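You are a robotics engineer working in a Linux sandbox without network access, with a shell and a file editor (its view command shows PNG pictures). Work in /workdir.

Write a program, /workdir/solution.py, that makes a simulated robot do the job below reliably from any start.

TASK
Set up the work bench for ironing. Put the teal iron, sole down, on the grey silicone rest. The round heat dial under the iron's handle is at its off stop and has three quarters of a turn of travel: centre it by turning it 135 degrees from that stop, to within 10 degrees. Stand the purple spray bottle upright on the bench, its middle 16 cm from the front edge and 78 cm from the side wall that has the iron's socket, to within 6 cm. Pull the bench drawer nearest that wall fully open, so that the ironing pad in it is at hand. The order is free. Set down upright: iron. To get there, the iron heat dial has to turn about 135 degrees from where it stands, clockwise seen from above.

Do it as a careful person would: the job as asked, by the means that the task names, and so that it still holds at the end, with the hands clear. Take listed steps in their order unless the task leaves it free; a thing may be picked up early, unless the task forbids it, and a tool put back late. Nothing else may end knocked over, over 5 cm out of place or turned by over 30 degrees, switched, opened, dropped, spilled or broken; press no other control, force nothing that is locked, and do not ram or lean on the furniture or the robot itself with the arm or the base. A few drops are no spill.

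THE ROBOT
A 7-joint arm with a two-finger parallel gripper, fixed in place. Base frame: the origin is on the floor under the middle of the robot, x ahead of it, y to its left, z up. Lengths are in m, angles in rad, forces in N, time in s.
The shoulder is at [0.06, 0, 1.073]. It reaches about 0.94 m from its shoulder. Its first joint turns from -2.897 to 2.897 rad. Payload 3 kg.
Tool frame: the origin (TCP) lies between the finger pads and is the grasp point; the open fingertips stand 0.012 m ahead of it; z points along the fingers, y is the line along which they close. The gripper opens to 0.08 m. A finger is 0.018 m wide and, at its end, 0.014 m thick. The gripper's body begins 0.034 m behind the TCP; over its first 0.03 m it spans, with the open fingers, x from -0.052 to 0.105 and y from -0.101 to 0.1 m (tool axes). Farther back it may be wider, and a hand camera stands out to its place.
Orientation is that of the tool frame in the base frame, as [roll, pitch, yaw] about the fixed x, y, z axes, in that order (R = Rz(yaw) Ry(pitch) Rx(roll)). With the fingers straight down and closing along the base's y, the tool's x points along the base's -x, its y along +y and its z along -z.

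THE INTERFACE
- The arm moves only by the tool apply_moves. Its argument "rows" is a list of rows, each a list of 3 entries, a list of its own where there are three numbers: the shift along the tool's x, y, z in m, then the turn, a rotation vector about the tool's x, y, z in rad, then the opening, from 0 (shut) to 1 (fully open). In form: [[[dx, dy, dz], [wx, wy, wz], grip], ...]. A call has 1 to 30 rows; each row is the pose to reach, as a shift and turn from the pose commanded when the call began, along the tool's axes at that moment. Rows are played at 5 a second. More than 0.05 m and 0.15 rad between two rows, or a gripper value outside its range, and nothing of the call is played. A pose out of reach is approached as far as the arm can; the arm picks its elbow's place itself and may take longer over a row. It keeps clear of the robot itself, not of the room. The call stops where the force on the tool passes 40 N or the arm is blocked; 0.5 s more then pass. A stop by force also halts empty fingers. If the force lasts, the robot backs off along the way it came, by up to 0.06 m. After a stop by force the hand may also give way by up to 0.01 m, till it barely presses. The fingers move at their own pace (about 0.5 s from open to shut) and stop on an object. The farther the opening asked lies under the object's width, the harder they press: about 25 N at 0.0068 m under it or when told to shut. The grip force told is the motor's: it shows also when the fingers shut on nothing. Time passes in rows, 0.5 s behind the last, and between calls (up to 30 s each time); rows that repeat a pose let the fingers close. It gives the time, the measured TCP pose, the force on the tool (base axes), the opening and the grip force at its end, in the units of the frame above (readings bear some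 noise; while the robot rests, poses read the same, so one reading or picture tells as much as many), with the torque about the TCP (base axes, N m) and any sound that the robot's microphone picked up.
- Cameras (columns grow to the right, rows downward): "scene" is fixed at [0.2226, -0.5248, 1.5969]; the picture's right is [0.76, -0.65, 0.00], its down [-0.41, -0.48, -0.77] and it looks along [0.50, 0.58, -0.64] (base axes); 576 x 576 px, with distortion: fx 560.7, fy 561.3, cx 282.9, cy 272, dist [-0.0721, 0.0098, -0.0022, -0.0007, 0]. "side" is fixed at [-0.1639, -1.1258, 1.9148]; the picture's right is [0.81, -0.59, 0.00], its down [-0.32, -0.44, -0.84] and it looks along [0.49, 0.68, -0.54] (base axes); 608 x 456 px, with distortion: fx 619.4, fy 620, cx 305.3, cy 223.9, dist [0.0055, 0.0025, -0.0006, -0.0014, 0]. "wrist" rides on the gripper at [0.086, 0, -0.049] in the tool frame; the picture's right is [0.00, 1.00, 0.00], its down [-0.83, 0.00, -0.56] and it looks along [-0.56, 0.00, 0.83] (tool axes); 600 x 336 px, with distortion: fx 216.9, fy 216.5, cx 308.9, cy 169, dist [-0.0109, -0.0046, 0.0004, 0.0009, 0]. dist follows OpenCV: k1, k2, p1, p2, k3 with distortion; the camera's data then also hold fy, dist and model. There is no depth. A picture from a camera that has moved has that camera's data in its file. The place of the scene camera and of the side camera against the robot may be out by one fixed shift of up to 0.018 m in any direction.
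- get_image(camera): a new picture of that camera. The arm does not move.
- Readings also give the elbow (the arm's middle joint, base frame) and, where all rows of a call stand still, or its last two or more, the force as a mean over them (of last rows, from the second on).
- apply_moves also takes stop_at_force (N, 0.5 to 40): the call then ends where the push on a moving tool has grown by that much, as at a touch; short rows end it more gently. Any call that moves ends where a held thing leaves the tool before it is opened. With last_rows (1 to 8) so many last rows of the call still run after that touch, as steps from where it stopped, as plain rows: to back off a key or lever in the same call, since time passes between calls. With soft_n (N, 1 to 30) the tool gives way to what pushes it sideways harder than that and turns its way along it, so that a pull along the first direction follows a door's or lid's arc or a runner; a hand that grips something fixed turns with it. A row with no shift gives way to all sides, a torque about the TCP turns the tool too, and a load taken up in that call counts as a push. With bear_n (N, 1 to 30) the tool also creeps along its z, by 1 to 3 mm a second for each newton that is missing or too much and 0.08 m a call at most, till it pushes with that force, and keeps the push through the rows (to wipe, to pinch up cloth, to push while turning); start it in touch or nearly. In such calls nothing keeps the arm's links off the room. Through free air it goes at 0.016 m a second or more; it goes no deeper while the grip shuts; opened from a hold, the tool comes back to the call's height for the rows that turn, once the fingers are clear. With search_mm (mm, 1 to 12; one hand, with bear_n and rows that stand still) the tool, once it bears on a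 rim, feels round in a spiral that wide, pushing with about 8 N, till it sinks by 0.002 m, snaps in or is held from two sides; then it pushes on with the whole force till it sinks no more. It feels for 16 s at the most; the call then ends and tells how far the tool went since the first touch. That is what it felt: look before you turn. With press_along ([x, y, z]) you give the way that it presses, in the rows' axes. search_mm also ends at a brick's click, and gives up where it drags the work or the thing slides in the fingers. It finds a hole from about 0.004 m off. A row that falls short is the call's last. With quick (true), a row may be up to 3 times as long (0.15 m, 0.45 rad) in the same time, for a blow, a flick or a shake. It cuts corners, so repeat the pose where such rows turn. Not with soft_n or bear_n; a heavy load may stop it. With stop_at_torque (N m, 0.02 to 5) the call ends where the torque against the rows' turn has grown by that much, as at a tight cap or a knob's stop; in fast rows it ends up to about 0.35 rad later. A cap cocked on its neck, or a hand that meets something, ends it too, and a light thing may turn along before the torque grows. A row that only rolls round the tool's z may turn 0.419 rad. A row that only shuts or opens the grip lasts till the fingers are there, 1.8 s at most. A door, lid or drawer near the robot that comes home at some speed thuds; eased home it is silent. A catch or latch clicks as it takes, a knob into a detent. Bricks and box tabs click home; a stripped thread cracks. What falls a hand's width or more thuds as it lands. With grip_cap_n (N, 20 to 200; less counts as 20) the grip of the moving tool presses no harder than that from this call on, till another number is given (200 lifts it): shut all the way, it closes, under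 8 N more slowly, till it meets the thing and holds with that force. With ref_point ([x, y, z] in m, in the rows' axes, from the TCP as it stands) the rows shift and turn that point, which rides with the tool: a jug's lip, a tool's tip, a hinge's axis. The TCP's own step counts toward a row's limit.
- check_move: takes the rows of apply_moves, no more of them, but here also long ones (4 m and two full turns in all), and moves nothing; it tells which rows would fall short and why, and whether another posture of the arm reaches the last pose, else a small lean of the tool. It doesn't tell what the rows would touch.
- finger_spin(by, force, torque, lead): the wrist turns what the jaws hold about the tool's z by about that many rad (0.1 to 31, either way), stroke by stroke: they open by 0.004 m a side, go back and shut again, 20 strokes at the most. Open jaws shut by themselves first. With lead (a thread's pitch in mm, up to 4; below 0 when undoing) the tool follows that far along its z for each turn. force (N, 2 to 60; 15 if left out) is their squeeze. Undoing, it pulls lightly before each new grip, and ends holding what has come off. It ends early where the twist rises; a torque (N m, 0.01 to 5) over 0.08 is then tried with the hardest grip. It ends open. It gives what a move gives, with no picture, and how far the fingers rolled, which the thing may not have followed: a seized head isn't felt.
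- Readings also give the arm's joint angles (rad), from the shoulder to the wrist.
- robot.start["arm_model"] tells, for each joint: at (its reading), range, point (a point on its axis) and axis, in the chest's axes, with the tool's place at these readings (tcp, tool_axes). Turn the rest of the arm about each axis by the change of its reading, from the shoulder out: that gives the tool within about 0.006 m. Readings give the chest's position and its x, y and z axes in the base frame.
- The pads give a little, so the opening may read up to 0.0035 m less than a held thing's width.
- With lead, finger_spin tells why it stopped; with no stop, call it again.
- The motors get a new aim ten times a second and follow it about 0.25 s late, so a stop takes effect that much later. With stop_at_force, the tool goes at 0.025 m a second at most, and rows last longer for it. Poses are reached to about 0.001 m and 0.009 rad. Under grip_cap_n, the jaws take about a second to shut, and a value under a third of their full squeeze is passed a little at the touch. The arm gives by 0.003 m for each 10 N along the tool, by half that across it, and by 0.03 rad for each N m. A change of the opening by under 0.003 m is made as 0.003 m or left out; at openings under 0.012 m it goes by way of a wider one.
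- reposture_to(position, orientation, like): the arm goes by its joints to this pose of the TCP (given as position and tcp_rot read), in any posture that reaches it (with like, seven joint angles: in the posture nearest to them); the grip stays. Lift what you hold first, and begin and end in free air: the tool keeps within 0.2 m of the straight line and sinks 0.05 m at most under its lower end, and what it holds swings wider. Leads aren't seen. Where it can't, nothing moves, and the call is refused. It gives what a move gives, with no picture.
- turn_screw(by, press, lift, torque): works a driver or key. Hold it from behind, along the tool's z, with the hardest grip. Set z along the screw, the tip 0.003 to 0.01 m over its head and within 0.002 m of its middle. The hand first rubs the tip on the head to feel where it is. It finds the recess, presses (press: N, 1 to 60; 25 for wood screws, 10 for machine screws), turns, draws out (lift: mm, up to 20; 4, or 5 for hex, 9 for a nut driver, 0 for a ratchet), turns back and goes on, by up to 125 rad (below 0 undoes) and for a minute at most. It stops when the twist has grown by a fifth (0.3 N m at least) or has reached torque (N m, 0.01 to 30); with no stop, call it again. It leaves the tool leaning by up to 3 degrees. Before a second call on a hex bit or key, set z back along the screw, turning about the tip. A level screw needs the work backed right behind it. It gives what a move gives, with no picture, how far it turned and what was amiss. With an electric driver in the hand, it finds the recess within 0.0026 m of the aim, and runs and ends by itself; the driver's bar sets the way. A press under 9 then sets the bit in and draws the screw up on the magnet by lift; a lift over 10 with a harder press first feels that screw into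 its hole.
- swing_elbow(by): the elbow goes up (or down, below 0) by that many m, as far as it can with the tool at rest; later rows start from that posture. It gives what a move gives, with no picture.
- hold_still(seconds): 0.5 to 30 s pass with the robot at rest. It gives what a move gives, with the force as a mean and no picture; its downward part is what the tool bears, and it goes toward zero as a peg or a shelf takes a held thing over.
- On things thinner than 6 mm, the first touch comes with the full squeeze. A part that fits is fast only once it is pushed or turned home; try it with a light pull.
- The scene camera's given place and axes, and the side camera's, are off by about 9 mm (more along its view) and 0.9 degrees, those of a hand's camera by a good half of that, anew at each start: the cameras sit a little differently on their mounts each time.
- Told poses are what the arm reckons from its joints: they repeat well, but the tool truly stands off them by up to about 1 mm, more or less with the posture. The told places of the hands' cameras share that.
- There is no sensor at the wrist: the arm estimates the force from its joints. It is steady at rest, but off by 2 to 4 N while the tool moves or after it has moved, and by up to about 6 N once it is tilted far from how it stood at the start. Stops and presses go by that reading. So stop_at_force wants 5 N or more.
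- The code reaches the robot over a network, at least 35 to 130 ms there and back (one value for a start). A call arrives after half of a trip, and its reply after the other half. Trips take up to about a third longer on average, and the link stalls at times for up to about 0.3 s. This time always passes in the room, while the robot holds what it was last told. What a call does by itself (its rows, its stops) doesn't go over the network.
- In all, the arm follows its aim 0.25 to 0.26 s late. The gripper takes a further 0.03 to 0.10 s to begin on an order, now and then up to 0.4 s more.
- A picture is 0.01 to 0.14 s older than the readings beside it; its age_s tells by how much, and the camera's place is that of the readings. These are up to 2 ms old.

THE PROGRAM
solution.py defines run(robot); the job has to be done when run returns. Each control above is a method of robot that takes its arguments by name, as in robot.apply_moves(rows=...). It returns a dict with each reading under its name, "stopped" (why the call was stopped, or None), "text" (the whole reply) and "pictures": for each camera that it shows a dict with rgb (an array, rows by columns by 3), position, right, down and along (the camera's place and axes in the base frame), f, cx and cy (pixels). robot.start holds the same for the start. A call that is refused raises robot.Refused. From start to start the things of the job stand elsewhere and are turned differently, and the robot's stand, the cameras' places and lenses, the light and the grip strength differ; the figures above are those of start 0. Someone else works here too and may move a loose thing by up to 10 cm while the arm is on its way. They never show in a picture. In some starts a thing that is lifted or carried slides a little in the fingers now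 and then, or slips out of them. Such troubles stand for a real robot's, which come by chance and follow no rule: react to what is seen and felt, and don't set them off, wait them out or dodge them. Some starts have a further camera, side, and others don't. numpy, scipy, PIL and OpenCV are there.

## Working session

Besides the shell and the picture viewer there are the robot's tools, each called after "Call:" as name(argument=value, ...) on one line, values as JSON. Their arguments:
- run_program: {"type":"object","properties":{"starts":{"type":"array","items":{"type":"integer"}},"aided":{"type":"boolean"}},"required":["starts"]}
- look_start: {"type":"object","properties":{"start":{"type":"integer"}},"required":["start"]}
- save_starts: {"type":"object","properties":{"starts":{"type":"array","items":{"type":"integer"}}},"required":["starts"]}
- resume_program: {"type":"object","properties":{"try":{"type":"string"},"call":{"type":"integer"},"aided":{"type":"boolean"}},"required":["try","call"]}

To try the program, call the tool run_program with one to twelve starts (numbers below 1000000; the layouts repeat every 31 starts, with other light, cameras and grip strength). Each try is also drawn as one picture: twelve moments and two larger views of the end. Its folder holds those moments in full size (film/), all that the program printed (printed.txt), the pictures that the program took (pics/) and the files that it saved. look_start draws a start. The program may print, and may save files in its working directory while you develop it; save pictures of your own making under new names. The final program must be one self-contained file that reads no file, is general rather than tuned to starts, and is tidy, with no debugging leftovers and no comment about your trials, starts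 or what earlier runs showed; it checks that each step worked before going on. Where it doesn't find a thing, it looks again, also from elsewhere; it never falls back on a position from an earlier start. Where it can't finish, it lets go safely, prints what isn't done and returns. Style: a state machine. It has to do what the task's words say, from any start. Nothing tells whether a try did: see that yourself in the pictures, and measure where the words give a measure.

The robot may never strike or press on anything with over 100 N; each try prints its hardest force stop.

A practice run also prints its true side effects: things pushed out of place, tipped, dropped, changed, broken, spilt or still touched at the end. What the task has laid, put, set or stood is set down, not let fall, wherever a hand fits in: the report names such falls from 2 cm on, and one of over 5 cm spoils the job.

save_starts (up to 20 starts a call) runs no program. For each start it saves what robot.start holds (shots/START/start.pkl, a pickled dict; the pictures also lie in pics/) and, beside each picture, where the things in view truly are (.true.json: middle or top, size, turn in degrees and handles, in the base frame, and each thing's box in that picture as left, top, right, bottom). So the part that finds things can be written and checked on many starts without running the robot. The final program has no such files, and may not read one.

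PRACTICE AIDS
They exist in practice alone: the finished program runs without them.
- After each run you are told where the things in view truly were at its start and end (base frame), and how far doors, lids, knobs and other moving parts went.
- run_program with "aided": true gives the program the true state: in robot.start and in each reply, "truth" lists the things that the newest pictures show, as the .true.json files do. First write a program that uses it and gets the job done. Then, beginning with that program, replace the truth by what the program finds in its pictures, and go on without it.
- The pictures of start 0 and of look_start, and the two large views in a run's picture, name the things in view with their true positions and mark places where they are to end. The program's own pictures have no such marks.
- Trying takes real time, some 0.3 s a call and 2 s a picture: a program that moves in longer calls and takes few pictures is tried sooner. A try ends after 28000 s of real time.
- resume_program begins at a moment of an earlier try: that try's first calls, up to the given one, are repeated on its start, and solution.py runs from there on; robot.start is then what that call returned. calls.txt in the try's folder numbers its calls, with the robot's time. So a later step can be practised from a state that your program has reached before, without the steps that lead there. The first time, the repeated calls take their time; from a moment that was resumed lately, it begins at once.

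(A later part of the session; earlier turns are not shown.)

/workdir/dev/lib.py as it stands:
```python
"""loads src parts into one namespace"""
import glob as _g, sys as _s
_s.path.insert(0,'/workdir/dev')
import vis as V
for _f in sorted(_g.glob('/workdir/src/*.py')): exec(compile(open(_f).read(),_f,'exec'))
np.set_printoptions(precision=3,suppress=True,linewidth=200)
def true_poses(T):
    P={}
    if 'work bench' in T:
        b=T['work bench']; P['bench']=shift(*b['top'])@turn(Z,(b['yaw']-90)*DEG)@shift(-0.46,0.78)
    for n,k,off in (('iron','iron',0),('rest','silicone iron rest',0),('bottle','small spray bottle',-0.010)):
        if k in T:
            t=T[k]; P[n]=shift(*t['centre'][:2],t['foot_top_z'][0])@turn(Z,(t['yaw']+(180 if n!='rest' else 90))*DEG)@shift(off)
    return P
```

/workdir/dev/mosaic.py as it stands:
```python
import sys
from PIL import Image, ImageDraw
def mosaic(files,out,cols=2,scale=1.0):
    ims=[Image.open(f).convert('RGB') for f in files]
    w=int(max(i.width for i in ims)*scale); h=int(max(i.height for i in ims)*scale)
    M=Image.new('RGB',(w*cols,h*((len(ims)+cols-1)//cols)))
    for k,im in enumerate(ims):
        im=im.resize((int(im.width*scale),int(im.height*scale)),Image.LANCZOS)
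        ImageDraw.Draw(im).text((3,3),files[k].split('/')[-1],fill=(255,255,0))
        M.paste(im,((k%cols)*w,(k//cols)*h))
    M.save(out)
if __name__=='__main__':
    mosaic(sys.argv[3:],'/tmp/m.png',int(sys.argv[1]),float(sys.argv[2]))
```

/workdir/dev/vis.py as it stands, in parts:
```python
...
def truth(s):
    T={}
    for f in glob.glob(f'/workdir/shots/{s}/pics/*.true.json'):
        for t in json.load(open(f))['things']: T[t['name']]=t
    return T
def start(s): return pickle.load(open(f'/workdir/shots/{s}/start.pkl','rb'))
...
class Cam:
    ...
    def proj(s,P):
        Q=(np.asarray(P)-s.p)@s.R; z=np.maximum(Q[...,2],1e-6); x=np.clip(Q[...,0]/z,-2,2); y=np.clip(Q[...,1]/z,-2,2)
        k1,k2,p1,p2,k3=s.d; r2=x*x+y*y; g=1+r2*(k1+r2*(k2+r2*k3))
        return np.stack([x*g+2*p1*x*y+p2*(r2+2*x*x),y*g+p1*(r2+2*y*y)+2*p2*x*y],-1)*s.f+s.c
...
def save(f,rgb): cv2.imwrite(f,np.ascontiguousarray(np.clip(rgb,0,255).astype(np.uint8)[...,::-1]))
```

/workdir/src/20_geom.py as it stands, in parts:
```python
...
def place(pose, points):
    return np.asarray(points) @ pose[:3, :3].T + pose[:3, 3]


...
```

Call:
run_program(starts=[0,4,9,21,16,29], aided=true)

```text
start 0: the program ran to its end; ended at 156 s after 109 calls; force stops 1, the hardest at 51 N; side effects: iron cord is still touched; picture: runs/010_start0/film.png
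truly, at the start (base frame, m): iron middle [0.917, 0.263, 0.836], turned 149.0 degrees; silicone iron rest middle [0.9, 0.05, 0.766], turned 90.0 degrees; iron heat dial middle [0.904, 0.271, 0.839], turned to 0.0 degrees (shut 0.0, open 270.0); small spray bottle middle [0.823, -0.228, 0.872], turned 132.0 degrees; work bench top [1.08, -0.32, 0.76], turned 90.0 degrees; left bench drawer middle [0.812, 0.133, 0.632], slid to 0.0 (shut 0.0, open 0.33); bench light switch rocker middle [0.68, 0.445, 1.243], turned to 7.0 degrees (shut -7.0, open 7.0)
truly, at the end (base frame, m): iron middle [0.856, 0.051, 0.842], turned 174.0 degrees; silicone iron rest middle [0.898, 0.053, 0.766], turned 89.0 degrees; iron heat dial middle [0.841, 0.053, 0.845], turned to 133.0 degrees (shut 0.0, open 270.0); small spray bottle middle [0.789, -0.325, 0.872], turned 127.0 degrees; work bench top [1.08, -0.32, 0.76], turned 90.0 degrees; left bench drawer middle [0.812, 0.133, 0.632], slid to 0.0 (shut 0.0, open 0.33); iron cord middle [0.715, 0.271, 0.985]
truly, parts that move: iron heat dial turns from 0 (shut) to 270 (open) degrees: 0 at the start, 0 to 133 on the way, 133 at the end; left bench drawer slides from 0 (shut) to 330 (open) mm: 0 at the start, 0 to 0 on the way, 0 at the end; bench light switch rocker turns from -7 (shut) to 7 (open) degrees: 7 at the start, 7 to 7 on the way, 7 at the end; small spray bottle trigger turns from 0 (shut) to 20 (open) degrees: -0 at the start, -0 to -0 on the way, -0 at the end; latch bolt slides from 0 (shut) to 14 (open) mm: -0 at the start, -0 to -0 on the way, -0 at the end; middle bench drawer slides from 0 (shut) to 330 (open) mm: 0 at the start, 0 to 0 on the way, 0 at the end
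Traceback (most recent call last):
  File "solution.py", line 524, in run
    look('drawer',bar,(0.2,0.35),(30*DEG,60*DEG),heading(B),0.9)
    ~~~~^^^^^^^^^^^^^^^^^^^^^^^^^^^^^^^^^^^^^^^^^^^^^^^^^^^^^^^^
  File "solution.py", line 482, in look
    D.travel(p.joints[0],S.boxes()); snap(tag)
    ~~~~~~~~^^^^^^^^^^^^^^^^^^^^^^^
  File "solution.py", line 450, in travel
    raise Setback('the arm did not get to its posture')
<run_path>.Setback: the arm did not get to its posture
['156 FAIL the arm did not get to its posture [ 0.23   0.407  0.166  2.285  1.112  0.091 -0.972] F [4.2, 0.7, -0.1] M [0.33, 0.27, -0.18] w 0.0794 0.1 the force on the tool passed its limit at 51 N (the readings ']

start 4: the program ran to its end; ended at 209 s after 147 calls; force stops 0; side effects: none; picture: runs/010_start4/film.png
truly, at the start (base frame, m): iron middle [0.806, -0.086, 0.836], turned 14.0 degrees; silicone iron rest middle [0.601, -0.247, 0.766], turned 45.0 degrees; iron heat dial middle [0.82, -0.082, 0.839], turned to 0.0 degrees (shut 0.0, open 270.0); small spray bottle middle [0.41, -0.327, 0.872], turned -160.0 degrees; work bench top [0.467, -0.636, 0.76], turned 45.0 degrees; left bench drawer middle [0.598, -0.127, 0.632], slid to 0.0 (shut 0.0, open 0.33); small spray bottle trigger middle [0.439, -0.317, 0.94], turned to -0.0 degrees (shut 0.0, open 20.0)
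truly, at the end (base frame, m): iron middle [0.601, -0.247, 0.842], turned -46.0 degrees; silicone iron rest middle [0.601, -0.247, 0.766], turned 45.0 degrees; iron heat dial middle [0.612, -0.258, 0.845], turned to 131.5 degrees (shut 0.0, open 270.0); small spray bottle middle [0.264, -0.421, 0.872], turned -162.0 degrees; work bench top [0.467, -0.636, 0.76], turned 45.0 degrees; left bench drawer middle [0.437, 0.035, 0.632], slid to 0.2282 (shut 0.0, open 0.33); bench light switch rocker middle [0.724, 0.187, 1.243], turned to 7.0 degrees (shut -7.0, open 7.0); door handle middle [0.478, 0.487, 1.0], turned to -0.0 degrees (shut 0.0, open 40.0); iron cord middle [0.798, -0.099, 0.926]
truly, parts that move: iron heat dial turns from 0 (shut) to 270 (open) degrees: 0 at the start, 0 to 131.6 on the way, 131.5 at the end; left bench drawer slides from 0 (shut) to 330 (open) mm: 0 at the start, 0 to 228.3 on the way, 228.2 at the end; small spray bottle trigger turns from 0 (shut) to 20 (open) degrees: -0 at the start, -0 to -0 on the way, -0 at the end; bench light switch rocker turns from -7 (shut) to 7 (open) degrees: 7 at the start, 7 to 7 on the way, 7 at the end; middle bench drawer slides from 0 (shut) to 330 (open) mm: 0 at the start, 0 to 0 on the way, 0 at the end; door handle turns from 0 (shut) to 40 (open) degrees: -0 at the start, -0 to -0 on the way, -0 at the end
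['189 end 0.2283 tcp 0.2305 [-0.123 -0.085 -0.121  0.187 -0.148 -0.137 -0.023] F [-1.8, 2.5, 4.0] M [0.43, 0.36, -0.51] w 0.0099 26.2 stopped in row 16: the force on the tool changed by as much  ']

start 9: the program ran to its end; ended at 210 s after 151 calls; force stops 0; side effects: none; picture: runs/010_start9/film.png
truly, at the start (base frame, m): iron middle [0.631, 0.599, 0.836], turned -178.0 degrees; silicone iron rest middle [0.607, 0.303, 0.766], turned -90.0 degrees; iron heat dial middle [0.616, 0.599, 0.839], turned to 0.0 degrees (shut 0.0, open 270.0); small spray bottle middle [0.509, 0.143, 0.872], turned -179.0 degrees; work bench top [0.78, -0.02, 0.76], turned 90.0 degrees; left bench drawer middle [0.512, 0.434, 0.632], slid to 0.0 (shut 0.0, open 0.33); small spray bottle trigger middle [0.54, 0.144, 0.94], turned to -0.0 degrees (shut 0.0, open 20.0)
truly, at the end (base frame, m): iron middle [0.607, 0.304, 0.841], turned 179.0 degrees; silicone iron rest middle [0.607, 0.303, 0.766], turned -90.0 degrees; iron heat dial middle [0.592, 0.304, 0.845], turned to 132.7 degrees (shut 0.0, open 270.0); small spray bottle middle [0.491, -0.02, 0.872], turned 179.0 degrees; work bench top [0.78, -0.02, 0.76], turned 90.0 degrees; left bench drawer middle [0.328, 0.433, 0.632], slid to 0.1847 (shut 0.0, open 0.33); iron cord middle [0.489, 0.561, 0.947]; bench light switch rocker middle [0.38, 0.745, 1.243], turned to 7.0 degrees (shut -7.0, open 7.0); door handle middle [-0.007, 0.782, 1.0], turned to -0.0 degrees (shut 0.0, open 40.0)
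truly, parts that move: iron heat dial turns from 0 (shut) to 270 (open) degrees: 0 at the start, 0 to 132.7 on the way, 132.7 at the end; left bench drawer slides from 0 (shut) to 330 (open) mm: 0 at the start, 0 to 184.8 on the way, 184.7 at the end; small spray bottle trigger turns from 0 (shut) to 20 (open) degrees: -0 at the start, -0 to -0 on the way, -0 at the end; bench light switch rocker turns from -7 (shut) to 7 (open) degrees: 7 at the start, 7 to 7 on the way, 7 at the end; middle bench drawer slides from 0 (shut) to 330 (open) mm: 0 at the start, 0 to 0 on the way, 0 at the end; door handle turns from 0 (shut) to 40 (open) degrees: -0 at the start, -0 to -0 on the way, -0 at the end
['192 end 0.1848 tcp 0.1853 [-0.196 -0.117 -0.159  0.226 -0.144 -0.146  0.021] F [1.1, 0.3, 1.2] M [0.13, -0.1, 0.27] w 0.0099 44.4 stopped in row 13: the force on the tool changed by as much  ']

start 21: the program ran to its end; ended at 211 s after 141 calls; force stops 0; side effects: none; picture: runs/010_start21/film.png
truly, at the start (base frame, m): iron middle [0.581, 0.719, 0.836], turned 48.0 degrees; silicone iron rest middle [0.6, 0.45, 0.766], turned 90.0 degrees; iron heat dial middle [0.591, 0.73, 0.839], turned to 0.0 degrees (shut 0.0, open 270.0); small spray bottle middle [0.562, 0.264, 0.872], turned -161.0 degrees; work bench top [0.78, 0.08, 0.76], turned 90.0 degrees; left bench drawer middle [0.512, 0.533, 0.632], slid to 0.0 (shut 0.0, open 0.33); small spray bottle trigger middle [0.591, 0.274, 0.94], turned to -0.0 degrees (shut 0.0, open 20.0)
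truly, at the end (base frame, m): iron middle [0.6, 0.451, 0.841], turned 0.0 degrees; silicone iron rest middle [0.6, 0.45, 0.766], turned 90.0 degrees; iron heat dial middle [0.614, 0.451, 0.845], turned to 121.4 degrees (shut 0.0, open 270.0); small spray bottle middle [0.491, 0.084, 0.872], turned -164.0 degrees; work bench top [0.78, 0.08, 0.76], turned 90.0 degrees; left bench drawer middle [0.182, 0.533, 0.632], slid to 0.33 (shut 0.0, open 0.33); bench light switch rocker middle [0.38, 0.845, 1.243], turned to 7.0 degrees (shut -7.0, open 7.0); iron cord middle [0.63, 0.687, 0.928]; door handle middle [-0.007, 0.882, 1.0], turned to -0.0 degrees (shut 0.0, open 40.0)
truly, parts that move: iron heat dial turns from 0 (shut) to 270 (open) degrees: 0 at the start, 0 to 139.9 on the way, 121.4 at the end; left bench drawer slides from 0 (shut) to 330 (open) mm: 0 at the start, 0 to 330 on the way, 330 at the end; small spray bottle trigger turns from 0 (shut) to 20 (open) degrees: -0 at the start, -0 to -0 on the way, -0 at the end; bench light switch rocker turns from -7 (shut) to 7 (open) degrees: 7 at the start, 7 to 7 on the way, 7 at the end; middle bench drawer slides from 0 (shut) to 330 (open) mm: 0 at the start, 0 to 0 on the way, 0 at the end; door handle turns from 0 (shut) to 40 (open) degrees: -0 at the start, -0 to -0 on the way, -0 at the end
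['193 end 0.33 tcp 0.3315 [ 0.006 -0.014 -0.027  0.007  0.024 -0.021  0.005] F [1.6, -3.1, -3.9] M [0.71, -0.43, 0.42] w 0.0099 23.8 stopped in row 23: the force on the tool changed by as much  ']

start 16: the program ran to its end; ended at 169 s after 114 calls; force stops 0; side effects: none; picture: runs/010_start16/film.png
truly, at the start (base frame, m): iron middle [0.814, -0.318, 0.836], turned -157.0 degrees; silicone iron rest middle [0.601, -0.46, 0.766], turned 45.0 degrees; iron heat dial middle [0.801, -0.324, 0.839], turned to 0.0 degrees (shut 0.0, open 270.0); small spray bottle middle [0.461, -0.547, 0.872], turned -59.0 degrees; work bench top [0.467, -0.849, 0.76], turned 45.0 degrees; left bench drawer middle [0.598, -0.339, 0.632], slid to 0.0 (shut 0.0, open 0.33); bench light switch rocker middle [0.724, -0.025, 1.243], turned to 7.0 degrees (shut -7.0, open 7.0); small spray bottle trigger middle [0.445, -0.521, 0.94], turned to -0.0 degrees (shut 0.0, open 20.0); iron cord middle [0.774, -0.227, 0.921]
truly, at the end (base frame, m): iron middle [0.601, -0.459, 0.842], turned 135.0 degrees; silicone iron rest middle [0.601, -0.46, 0.766], turned 45.0 degrees; iron heat dial middle [0.59, -0.448, 0.845], turned to 137.8 degrees (shut 0.0, open 270.0); small spray bottle middle [0.251, -0.63, 0.872], turned -63.0 degrees; work bench top [0.467, -0.849, 0.76], turned 45.0 degrees; left bench drawer middle [0.415, -0.156, 0.632], slid to 0.2591 (shut 0.0, open 0.33); ironing pad middle [0.446, -0.192, 0.597], turned 45.0 degrees
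truly, parts that move: iron heat dial turns from 0 (shut) to 270 (open) degrees: 0 at the start, 0 to 137.8 on the way, 137.8 at the end; left bench drawer slides from 0 (shut) to 330 (open) mm: 0 at the start, 0 to 259.1 on the way, 259.1 at the end; bench light switch rocker turns from -7 (shut) to 7 (open) degrees: 7 at the start, 7 to 7 on the way, 7 at the end; small spray bottle trigger turns from 0 (shut) to 20 (open) degrees: -0 at the start, -0 to -0 on the way, -0 at the end; middle bench drawer slides from 0 (shut) to 330 (open) mm: 0 at the start, 0 to 0 on the way, 0 at the end; door handle turns from 0 (shut) to 40 (open) degrees: -0 at the start, -0 to -0 on the way, -0 at the end
Traceback (most recent call last):
  File "solution.py", line 524, in run
    look('drawer',bar,(0.2,0.35),(30*DEG,60*DEG),heading(B),0.9)
    ~~~~^^^^^^^^^^^^^^^^^^^^^^^^^^^^^^^^^^^^^^^^^^^^^^^^^^^^^^^^
  File "solution.py", line 482, in look
    D.travel(p.joints[0],S.boxes()); snap(tag)
    ~~~~~~~~^^^^^^^^^^^^^^^^^^^^^^^
  File "solution.py", line 443, in travel
    raise Setback('no free way for the arm')
<run_path>.Setback: no free way for the arm
['164 end 0.259 tcp 0.2602 [ 0.005  0.004  0.001  0.001 -0.002  0.01   0.013] F [11.6, -6.9, 6.1] M [0.71, -0.59, 0.01] w 0.0099 35.7  ', '169 FAIL no free way for the arm [ 0.138  1.072  0.492  2.424 -1.312  1.634 -1.381] F [0.1, 0.8, 1.7] M [0.44, -0.4, -0.04] w 0.0798 0.0  ']

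start 29: the program ran to its end; ended at 191 s after 132 calls; force stops 0; side effects: none; picture: runs/010_start29/film.png
truly, at the start (base frame, m): iron middle [0.645, 0.568, 0.836], turned -8.0 degrees; silicone iron rest middle [0.6, 0.25, 0.766], turned 90.0 degrees; iron heat dial middle [0.66, 0.566, 0.839], turned to 0.0 degrees (shut 0.0, open 270.0); small spray bottle middle [0.563, 0.089, 0.872], turned -172.0 degrees; work bench top [0.78, -0.12, 0.76], turned 90.0 degrees; left bench drawer middle [0.512, 0.334, 0.632], slid to 0.0 (shut 0.0, open 0.33); bench light switch rocker middle [0.38, 0.645, 1.243], turned to 7.0 degrees (shut -7.0, open 7.0); door handle middle [-0.007, 0.682, 1.0], turned to -0.0 degrees (shut 0.0, open 40.0); iron plug middle [0.63, 0.648, 1.3], turned 0.0 degrees
truly, at the end (base frame, m): iron middle [0.6, 0.251, 0.841], turned -2.0 degrees; silicone iron rest middle [0.6, 0.25, 0.766], turned 90.0 degrees; iron heat dial middle [0.615, 0.251, 0.845], turned to 137.8 degrees (shut 0.0, open 270.0); small spray bottle middle [0.49, -0.118, 0.872], turned -170.0 degrees; work bench top [0.78, -0.12, 0.76], turned 90.0 degrees; left bench drawer middle [0.328, 0.333, 0.632], slid to 0.1846 (shut 0.0, open 0.33); bench light switch rocker middle [0.38, 0.645, 1.243], turned to 7.0 degrees (shut -7.0, open 7.0); door handle middle [-0.007, 0.682, 1.0], turned to -0.0 degrees (shut 0.0, open 40.0)
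truly, parts that move: iron heat dial turns from 0 (shut) to 270 (open) degrees: 0 at the start, 0 to 137.8 on the way, 137.8 at the end; left bench drawer slides from 0 (shut) to 330 (open) mm: 0 at the start, 0 to 184.7 on the way, 184.6 at the end; bench light switch rocker turns from -7 (shut) to 7 (open) degrees: 7 at the start, 7 to 7 on the way, 7 at the end; door handle turns from 0 (shut) to 40 (open) degrees: -0 at the start, -0 to -0 on the way, -0 at the end; small spray bottle trigger turns from 0 (shut) to 20 (open) degrees: -0 at the start, -0 to -0 on the way, -0 at the end; middle bench drawer slides from 0 (shut) to 330 (open) mm: 0 at the start, 0 to 0 on the way, 0 at the end
['169 end 0.1847 tcp 0.1861 [-0.176 -0.137 -0.182  0.262 -0.194 -0.173 -0.022] F [0.6, 1.8, -2.4] M [-0.21, -0.48, 0.0] w 0.0099 36.4 stopped in row 13: the force on the tool changed by as much  ']
```

```bash
cd /workdir; grep -v "moved\|tilt" runs/010_start0/out.txt | cut -c1-150 | head -24; for s in 4 9 21 16 29; do grep "stroke\|^dial" runs/010_start$s/out.txt | cut -c1-70 | paste -s; done; grep -h moved runs/010_*/out.txt | grep -v "lift_\|over_\|post_"; python3 dev/mosaic.py 3 1 $(ls runs/010_start0/film/* | tail -3) $(ls runs/010_start0/pics/*wrist.png | tail -6)
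```

```text
bottle [ 0.401  0.018 -0.073 -0.085]
21 grip F [1.8, -0.7, -0.7] M [-0.11, 0.37, -0.03] w 0.0241 24.2  
22 lift F [0.5, 1.0, -7.5] M [-0.07, 0.16, -0.06] w 0.0239 24.8  
26 over [ 0.018 -0.003 -0.029  0.011  0.025 -0.008 -0.01 ] F [-0.9, 0.0, -6.6] M [0.02, 0.08, -0.04] w 0.0239 25.4  
28 down [-0.     0.     0.001] F [0.8, 1.4, 1.9] M [-0.08, 0.32, 0.18] w 0.0239 24.9  
iron [-0.365  0.303  0.568 -0.116 -0.028  0.   ]
66 grip F [-1.2, -1.3, -0.6] M [0.18, 0.11, -0.15] w 0.0296 25.3  
68 lift F [0.4, -0.2, -15.3] M [0.28, 0.01, -0.09] w 0.0294 24.7  
74 over [ 0.016 -0.004 -0.033 -0.003  0.036  0.003 -0.015] F [0.3, 1.1, -13.4] M [0.05, 0.04, 0.06] w 0.0294 25.6  
78 down [ 0.    -0.     0.001] F [-1.0, 1.2, -6.3] M [0.36, -0.05, 0.32] w 0.0294 24.7  
dial 0.0 [ 1.751  0.802 -0.182  0.127]
  stroke 17.6 depth 0.9 0.7 y 0.4 14.4 0.0 26.7 28.3
  stroke 17.6 depth 1.2 0.9 y -0.1 13.9 27.7 58.7 60.7
dial 60.7 [ 1.394  0.806 -0.161  0.139]
  stroke 16.3 depth 1.5 1.0 y -1.0 11.9 59.9 90.7 90.6
  stroke 16.3 depth 1.6 1.6 y -1.1 11.9 90.0 122.8 123.1
dial 123.1 [ 1.231  0.796 -0.163  0.127]
  stroke 6.6 depth 0.8 0.6 y -0.2 3.9 120.4 131.5 133.0
dial 133.0 [ 1.367  0.792 -0.178  0.114]
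156 FAIL the arm did not get to its posture [ 0.23   0.407  0.166  2.285  1.112  0.091 -0.972] F [4.2, 0.7, -0.1] M [0.33, 0.27, -0.18] w 0.0794 0.1 t
time: 155.9
position: [0.6004, 0.1675, 0.84]
tcp_rot: [2.93, 0.387, -2.934]
contact_force: [4.2, 0.7, -0.1]
dial 0.0 [0.763 0.852 0.016 0.006]	  stroke 18.3 depth 1.3 1.5 y 0.3 17.1 -0.0 31.7 32.0	  stroke 18.3 depth 1.8 1.8 y -0.6 16.8 31.2 75.3 75.9	dial 75.9 [0.527 0.859 0.03  0.004]	  stroke 13.4 depth 1.7 1.4 y -0.2 11.5 73.2 91.0 90.7	  stroke 13.4 depth 1.6 1.9 y -1.0 11.7 89.4 118.9 119.1	dial 119.1 [ 0.772  0.857  0.009 -0.002]	  stroke 8.1 depth 1.7 1.6 y 0.7 7.1 117.4 131.6 131.5	dial 131.5 [0.501 0.857 0.033 0.013]
dial 0.0 [ 1.336  0.86  -0.013 -0.004]	  stroke 16.5 depth 1.4 1.5 y -0.2 14.5 -0.0 4.7 0.1	  stroke 16.5 depth 1.4 1.7 y -0.2 14.7 0.0 20.9 23.4	dial 23.4 [ 1.82   0.855 -0.013 -0.005]	  stroke 16.3 depth 0.8 1.0 y -0.5 14.6 21.8 58.9 61.4	  stroke 16.3 depth 1.2 1.1 y -0.7 13.6 59.4 92.6 89.8	  stroke 16.3 depth 1.1 1.4 y -0.2 15.1 89.5 116.2 117.6	dial 117.6 [ 1.406  0.857 -0.001 -0.003]	  stroke 8.7 depth 1.2 0.9 y -0.9 6.1 115.2 130.5 132.7	dial 132.7 [ 1.568  0.862 -0.012 -0.009]
dial 0.0 [0.764 0.858 0.011 0.004]	  stroke 19.3 depth 0.2 0.8 y -0.1 17.0 0.0 46.7 50.8	  stroke 19.3 depth 0.7 0.7 y -0.4 15.6 50.0 93.4 90.3	dial 90.3 [0.316 0.862 0.028 0.008]	  stroke 19.2 depth 0.8 1.0 y -0.2 17.3 89.2 135.1 139.9	dial 139.9 [0.543 0.855 0.023 0.007]	  stroke -3.9 depth 0.5 0.8 y -0.5 -5.8 135.4 120.4 121.4	dial 121.4 [0.913 0.841 0.015 0.002]
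dial 0.0 [ 1.002  0.859 -0.018 -0.   ]	  stroke 20.1 depth 0.9 1.5 y 0.2 18.9 0.0 46.1 47.0	dial 47.0 [ 1.144  0.853 -0.022 -0.005]	  stroke 18.9 depth 1.1 1.4 y -0.6 16.5 45.6 92.8 90.2	  stroke 18.9 depth 1.3 1.5 y -1.1 17.2 89.6 136.2 137.8	dial 137.8 [ 1.419  0.85  -0.019 -0.008]
dial 0.0 [0.157 0.868 0.019 0.004]	  stroke 18.1 depth 1.3 1.8 y -0.3 17.4 0.0 48.4 49.5	dial 49.5 [0.97  0.862 0.015 0.001]	  stroke 18.4 depth 1.4 1.8 y -0.3 16.3 47.0 94.9 92.2	  stroke 18.4 depth 1.7 2.2 y -0.6 16.3 89.0 135.7 137.8	dial 137.8 [0.428 0.867 0.016 0.003]
```

View /tmp/m.png

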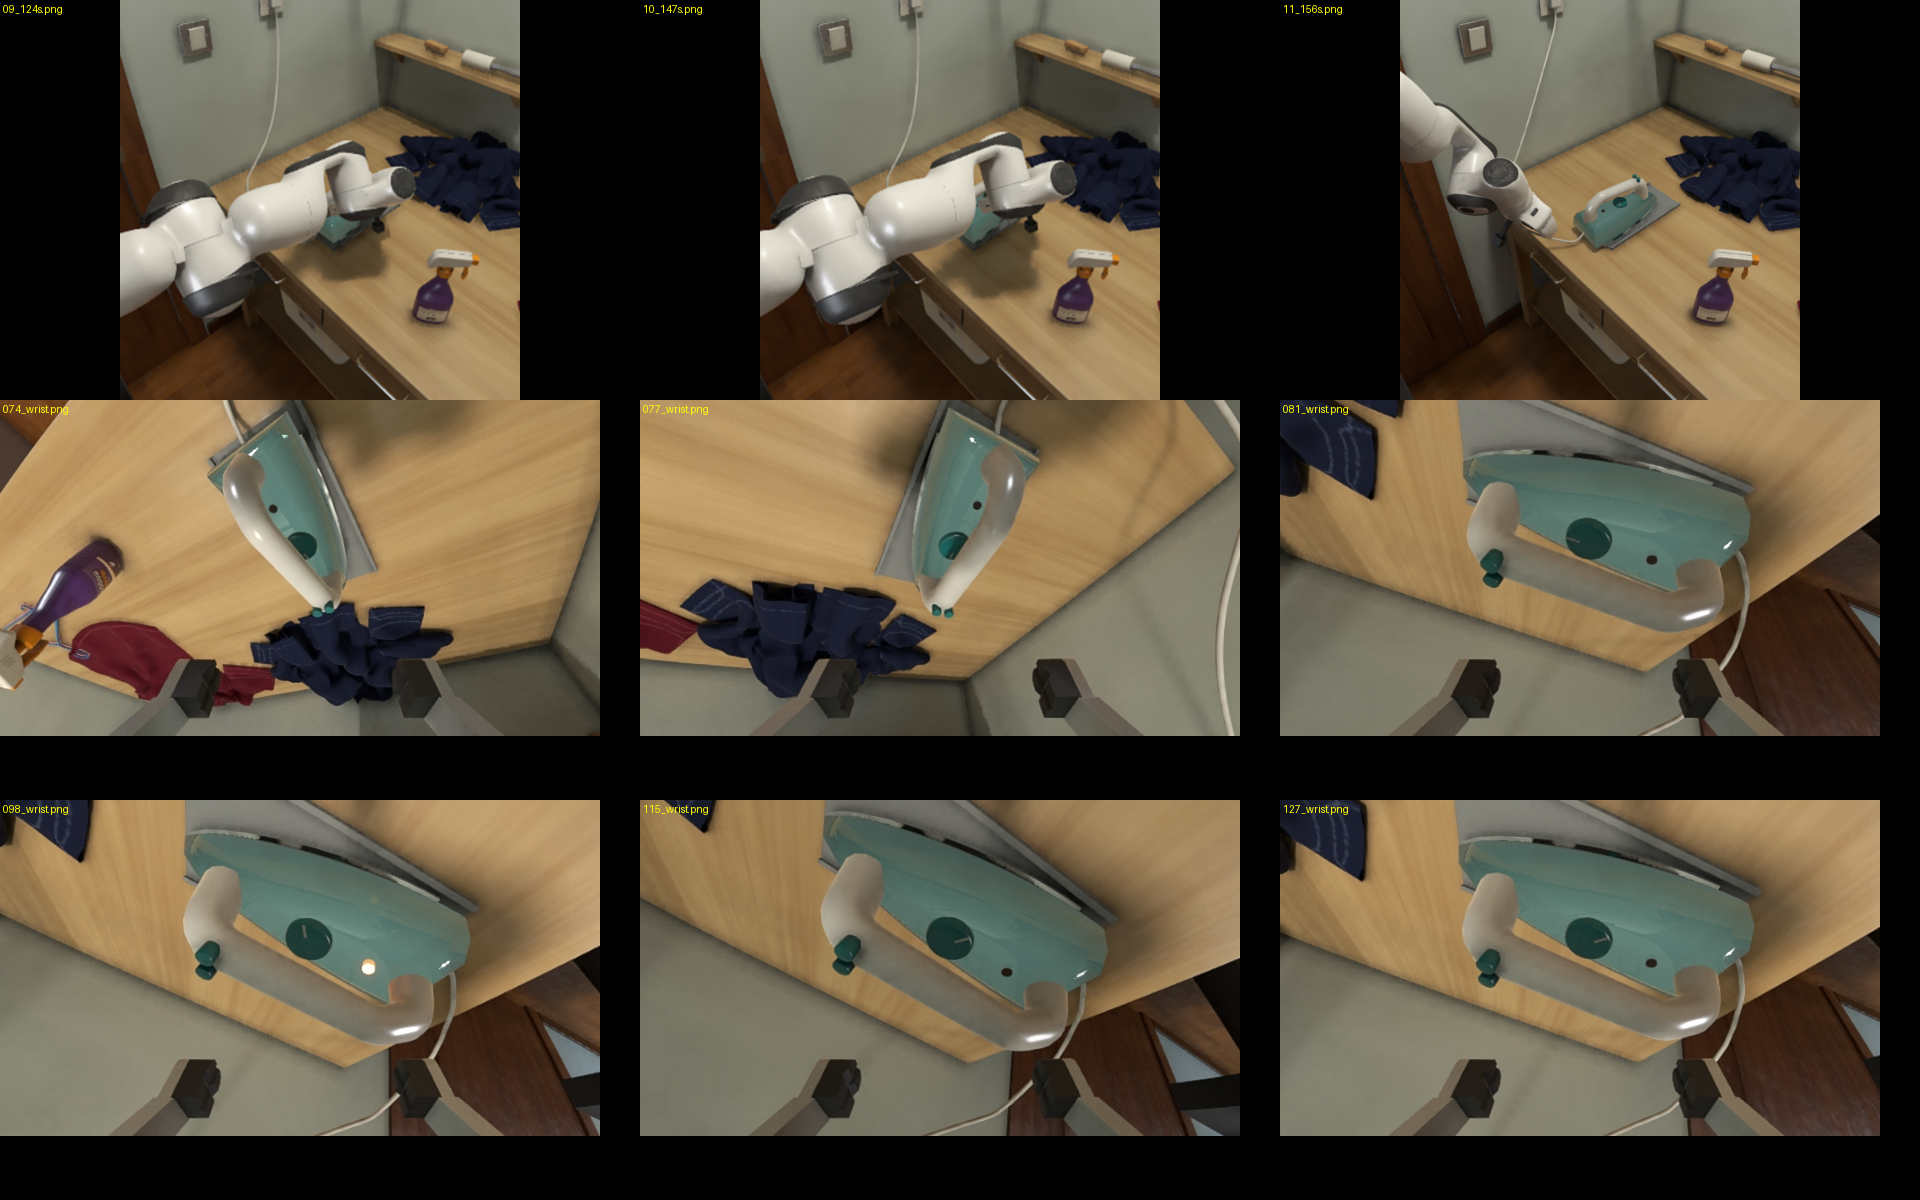

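```bash
cd /workdir; cat >> src/40_scene.py <<'E'
E
cat > dev/cord.py <<'E'
from lib import *
import pickle,os
def curve(P,n=20):
    t=np.linspace(0,1,n)[:,None]; heel,out=place(P['iron'],[(-0.14,0,0.05),(-0.45,0,0.0)]); low,plug=place(P['bench'],[(0.31,-0.05,0.15),(0.31,-0.02,0.5)])
    return (1-t)**3*heel+3*t*(1-t)**2*out+3*t*t*(1-t)*low+t**3*plug
def draw(pic,P,f):
    c=V.Cam(pic); im=c.rgb.copy(); Q=curve(P); Q=Q[((Q-c.p)@c.R[:,2])>0.05]
    for u in c.proj(Q): cv2.circle(im,(int(u[0]),int(u[1])),2,(255,0,0),-1)
    V.save(f,im); return f
if __name__=='__main__':
    F=[]
    for s in (1,2,3,4,5,7,8,12,13,18,21,26):
        st=V.start(s); P=true_poses(V.truth(s)); n='side' if 'side' in st['pictures'] else 'scene'
        F.append(draw(st['pictures'][n],P,f'/tmp/c{s}.png'))
    os.system('python3 mosaic.py 4 0.75 '+' '.join(F))
E
cd dev; python3 cord.py
```

```text
(no output)
```

View /tmp/m.png

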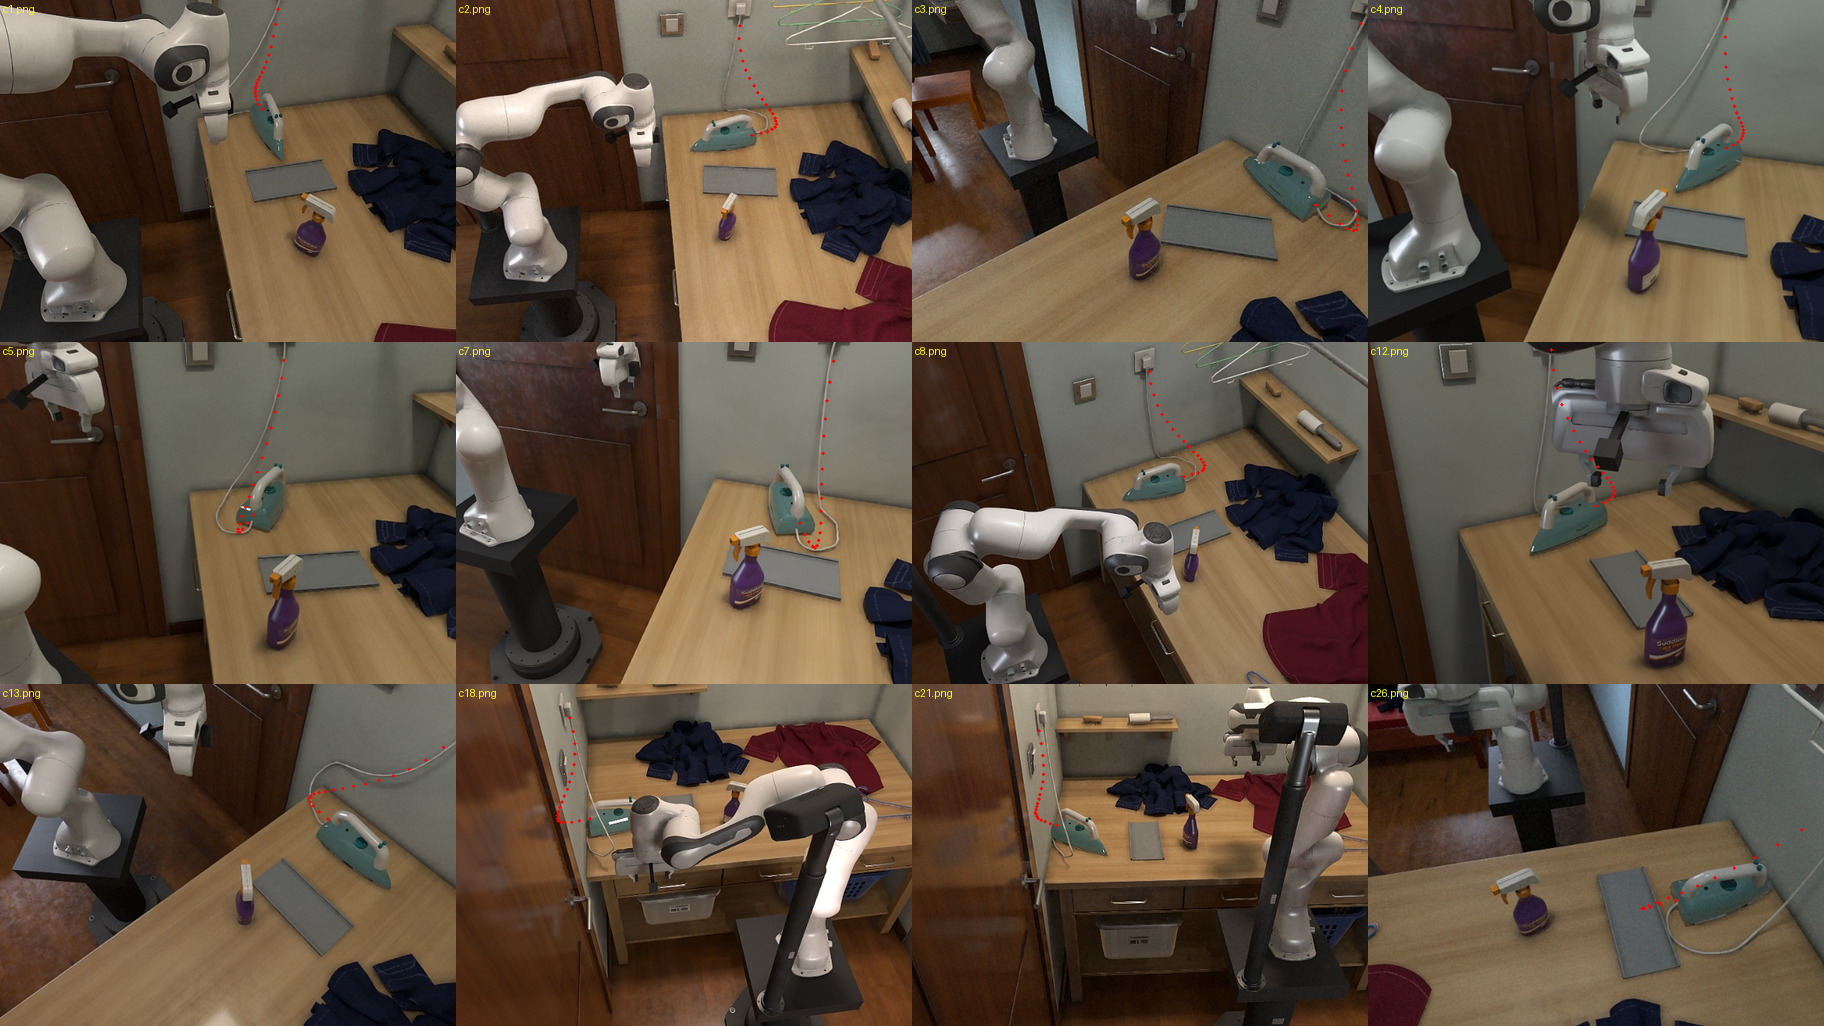

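```bash
cd /workdir/dev; cat > /tmp/c2.py <<'E'
import sys; sys.path.insert(0,'/workdir/dev')
from cord import *
F=[]
for r in ('009_start6','010_start4','010_start9','010_start21','010_start29','010_start16'):
    L=pickle.load(open(f'/workdir/runs/{r}/log.pkl','rb')); fin=[l for l in L if l['tag']=='final'] or [l for l in L if l['tag']=='iron'][-2:]
    for k,l in enumerate(fin): F.append(draw(l['pic'],true_poses(l['truth']),f'/tmp/c{r}_{k}.png'))
os.system('python3 mosaic.py 3 0.9 '+' '.join(F))
# head of the pole
for s in (18,21):
    for n,pic in V.start(s)['pictures'].items():
        if n!='wrist': print(s,n,pic['position'],pic['rgb'].shape)
for s,px in ((18,[(1835-456*3+456*0,0)]),):
    pass
c=V.Cam(V.start(21)['pictures']['side']); 
for z in (1.4,1.5,1.6,1.7): print(z,c.proj(np.array([-0.17,0.17,z]))*.75+[912,684])
c=V.Cam(V.start(18)['pictures']['side']); 
for z in (1.4,1.5,1.6,1.7): print(z,c.proj(np.array([-0.17,0.17,z]))*.75+[456,684])
E
python3 /tmp/c2.py
```

```text
18 scene [ 0.201 -0.569  1.884] (576, 576, 3)
18 side [-0.746  0.527  2.178] (456, 608, 3)
21 scene [-0.533  0.495  1.395] (576, 576, 3)
21 side [-1.097  0.575  1.897] (456, 608, 3)
1.4 [1288.735  790.289]
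1.5 [1297.192  748.993]
1.6 [1306.688  702.641]
1.7 [1317.44   650.216]
1.4 [815.12  875.819]
1.5 [825.767 844.257]
1.6 [838.316 807.063]
1.7 [853.331 762.566]
```

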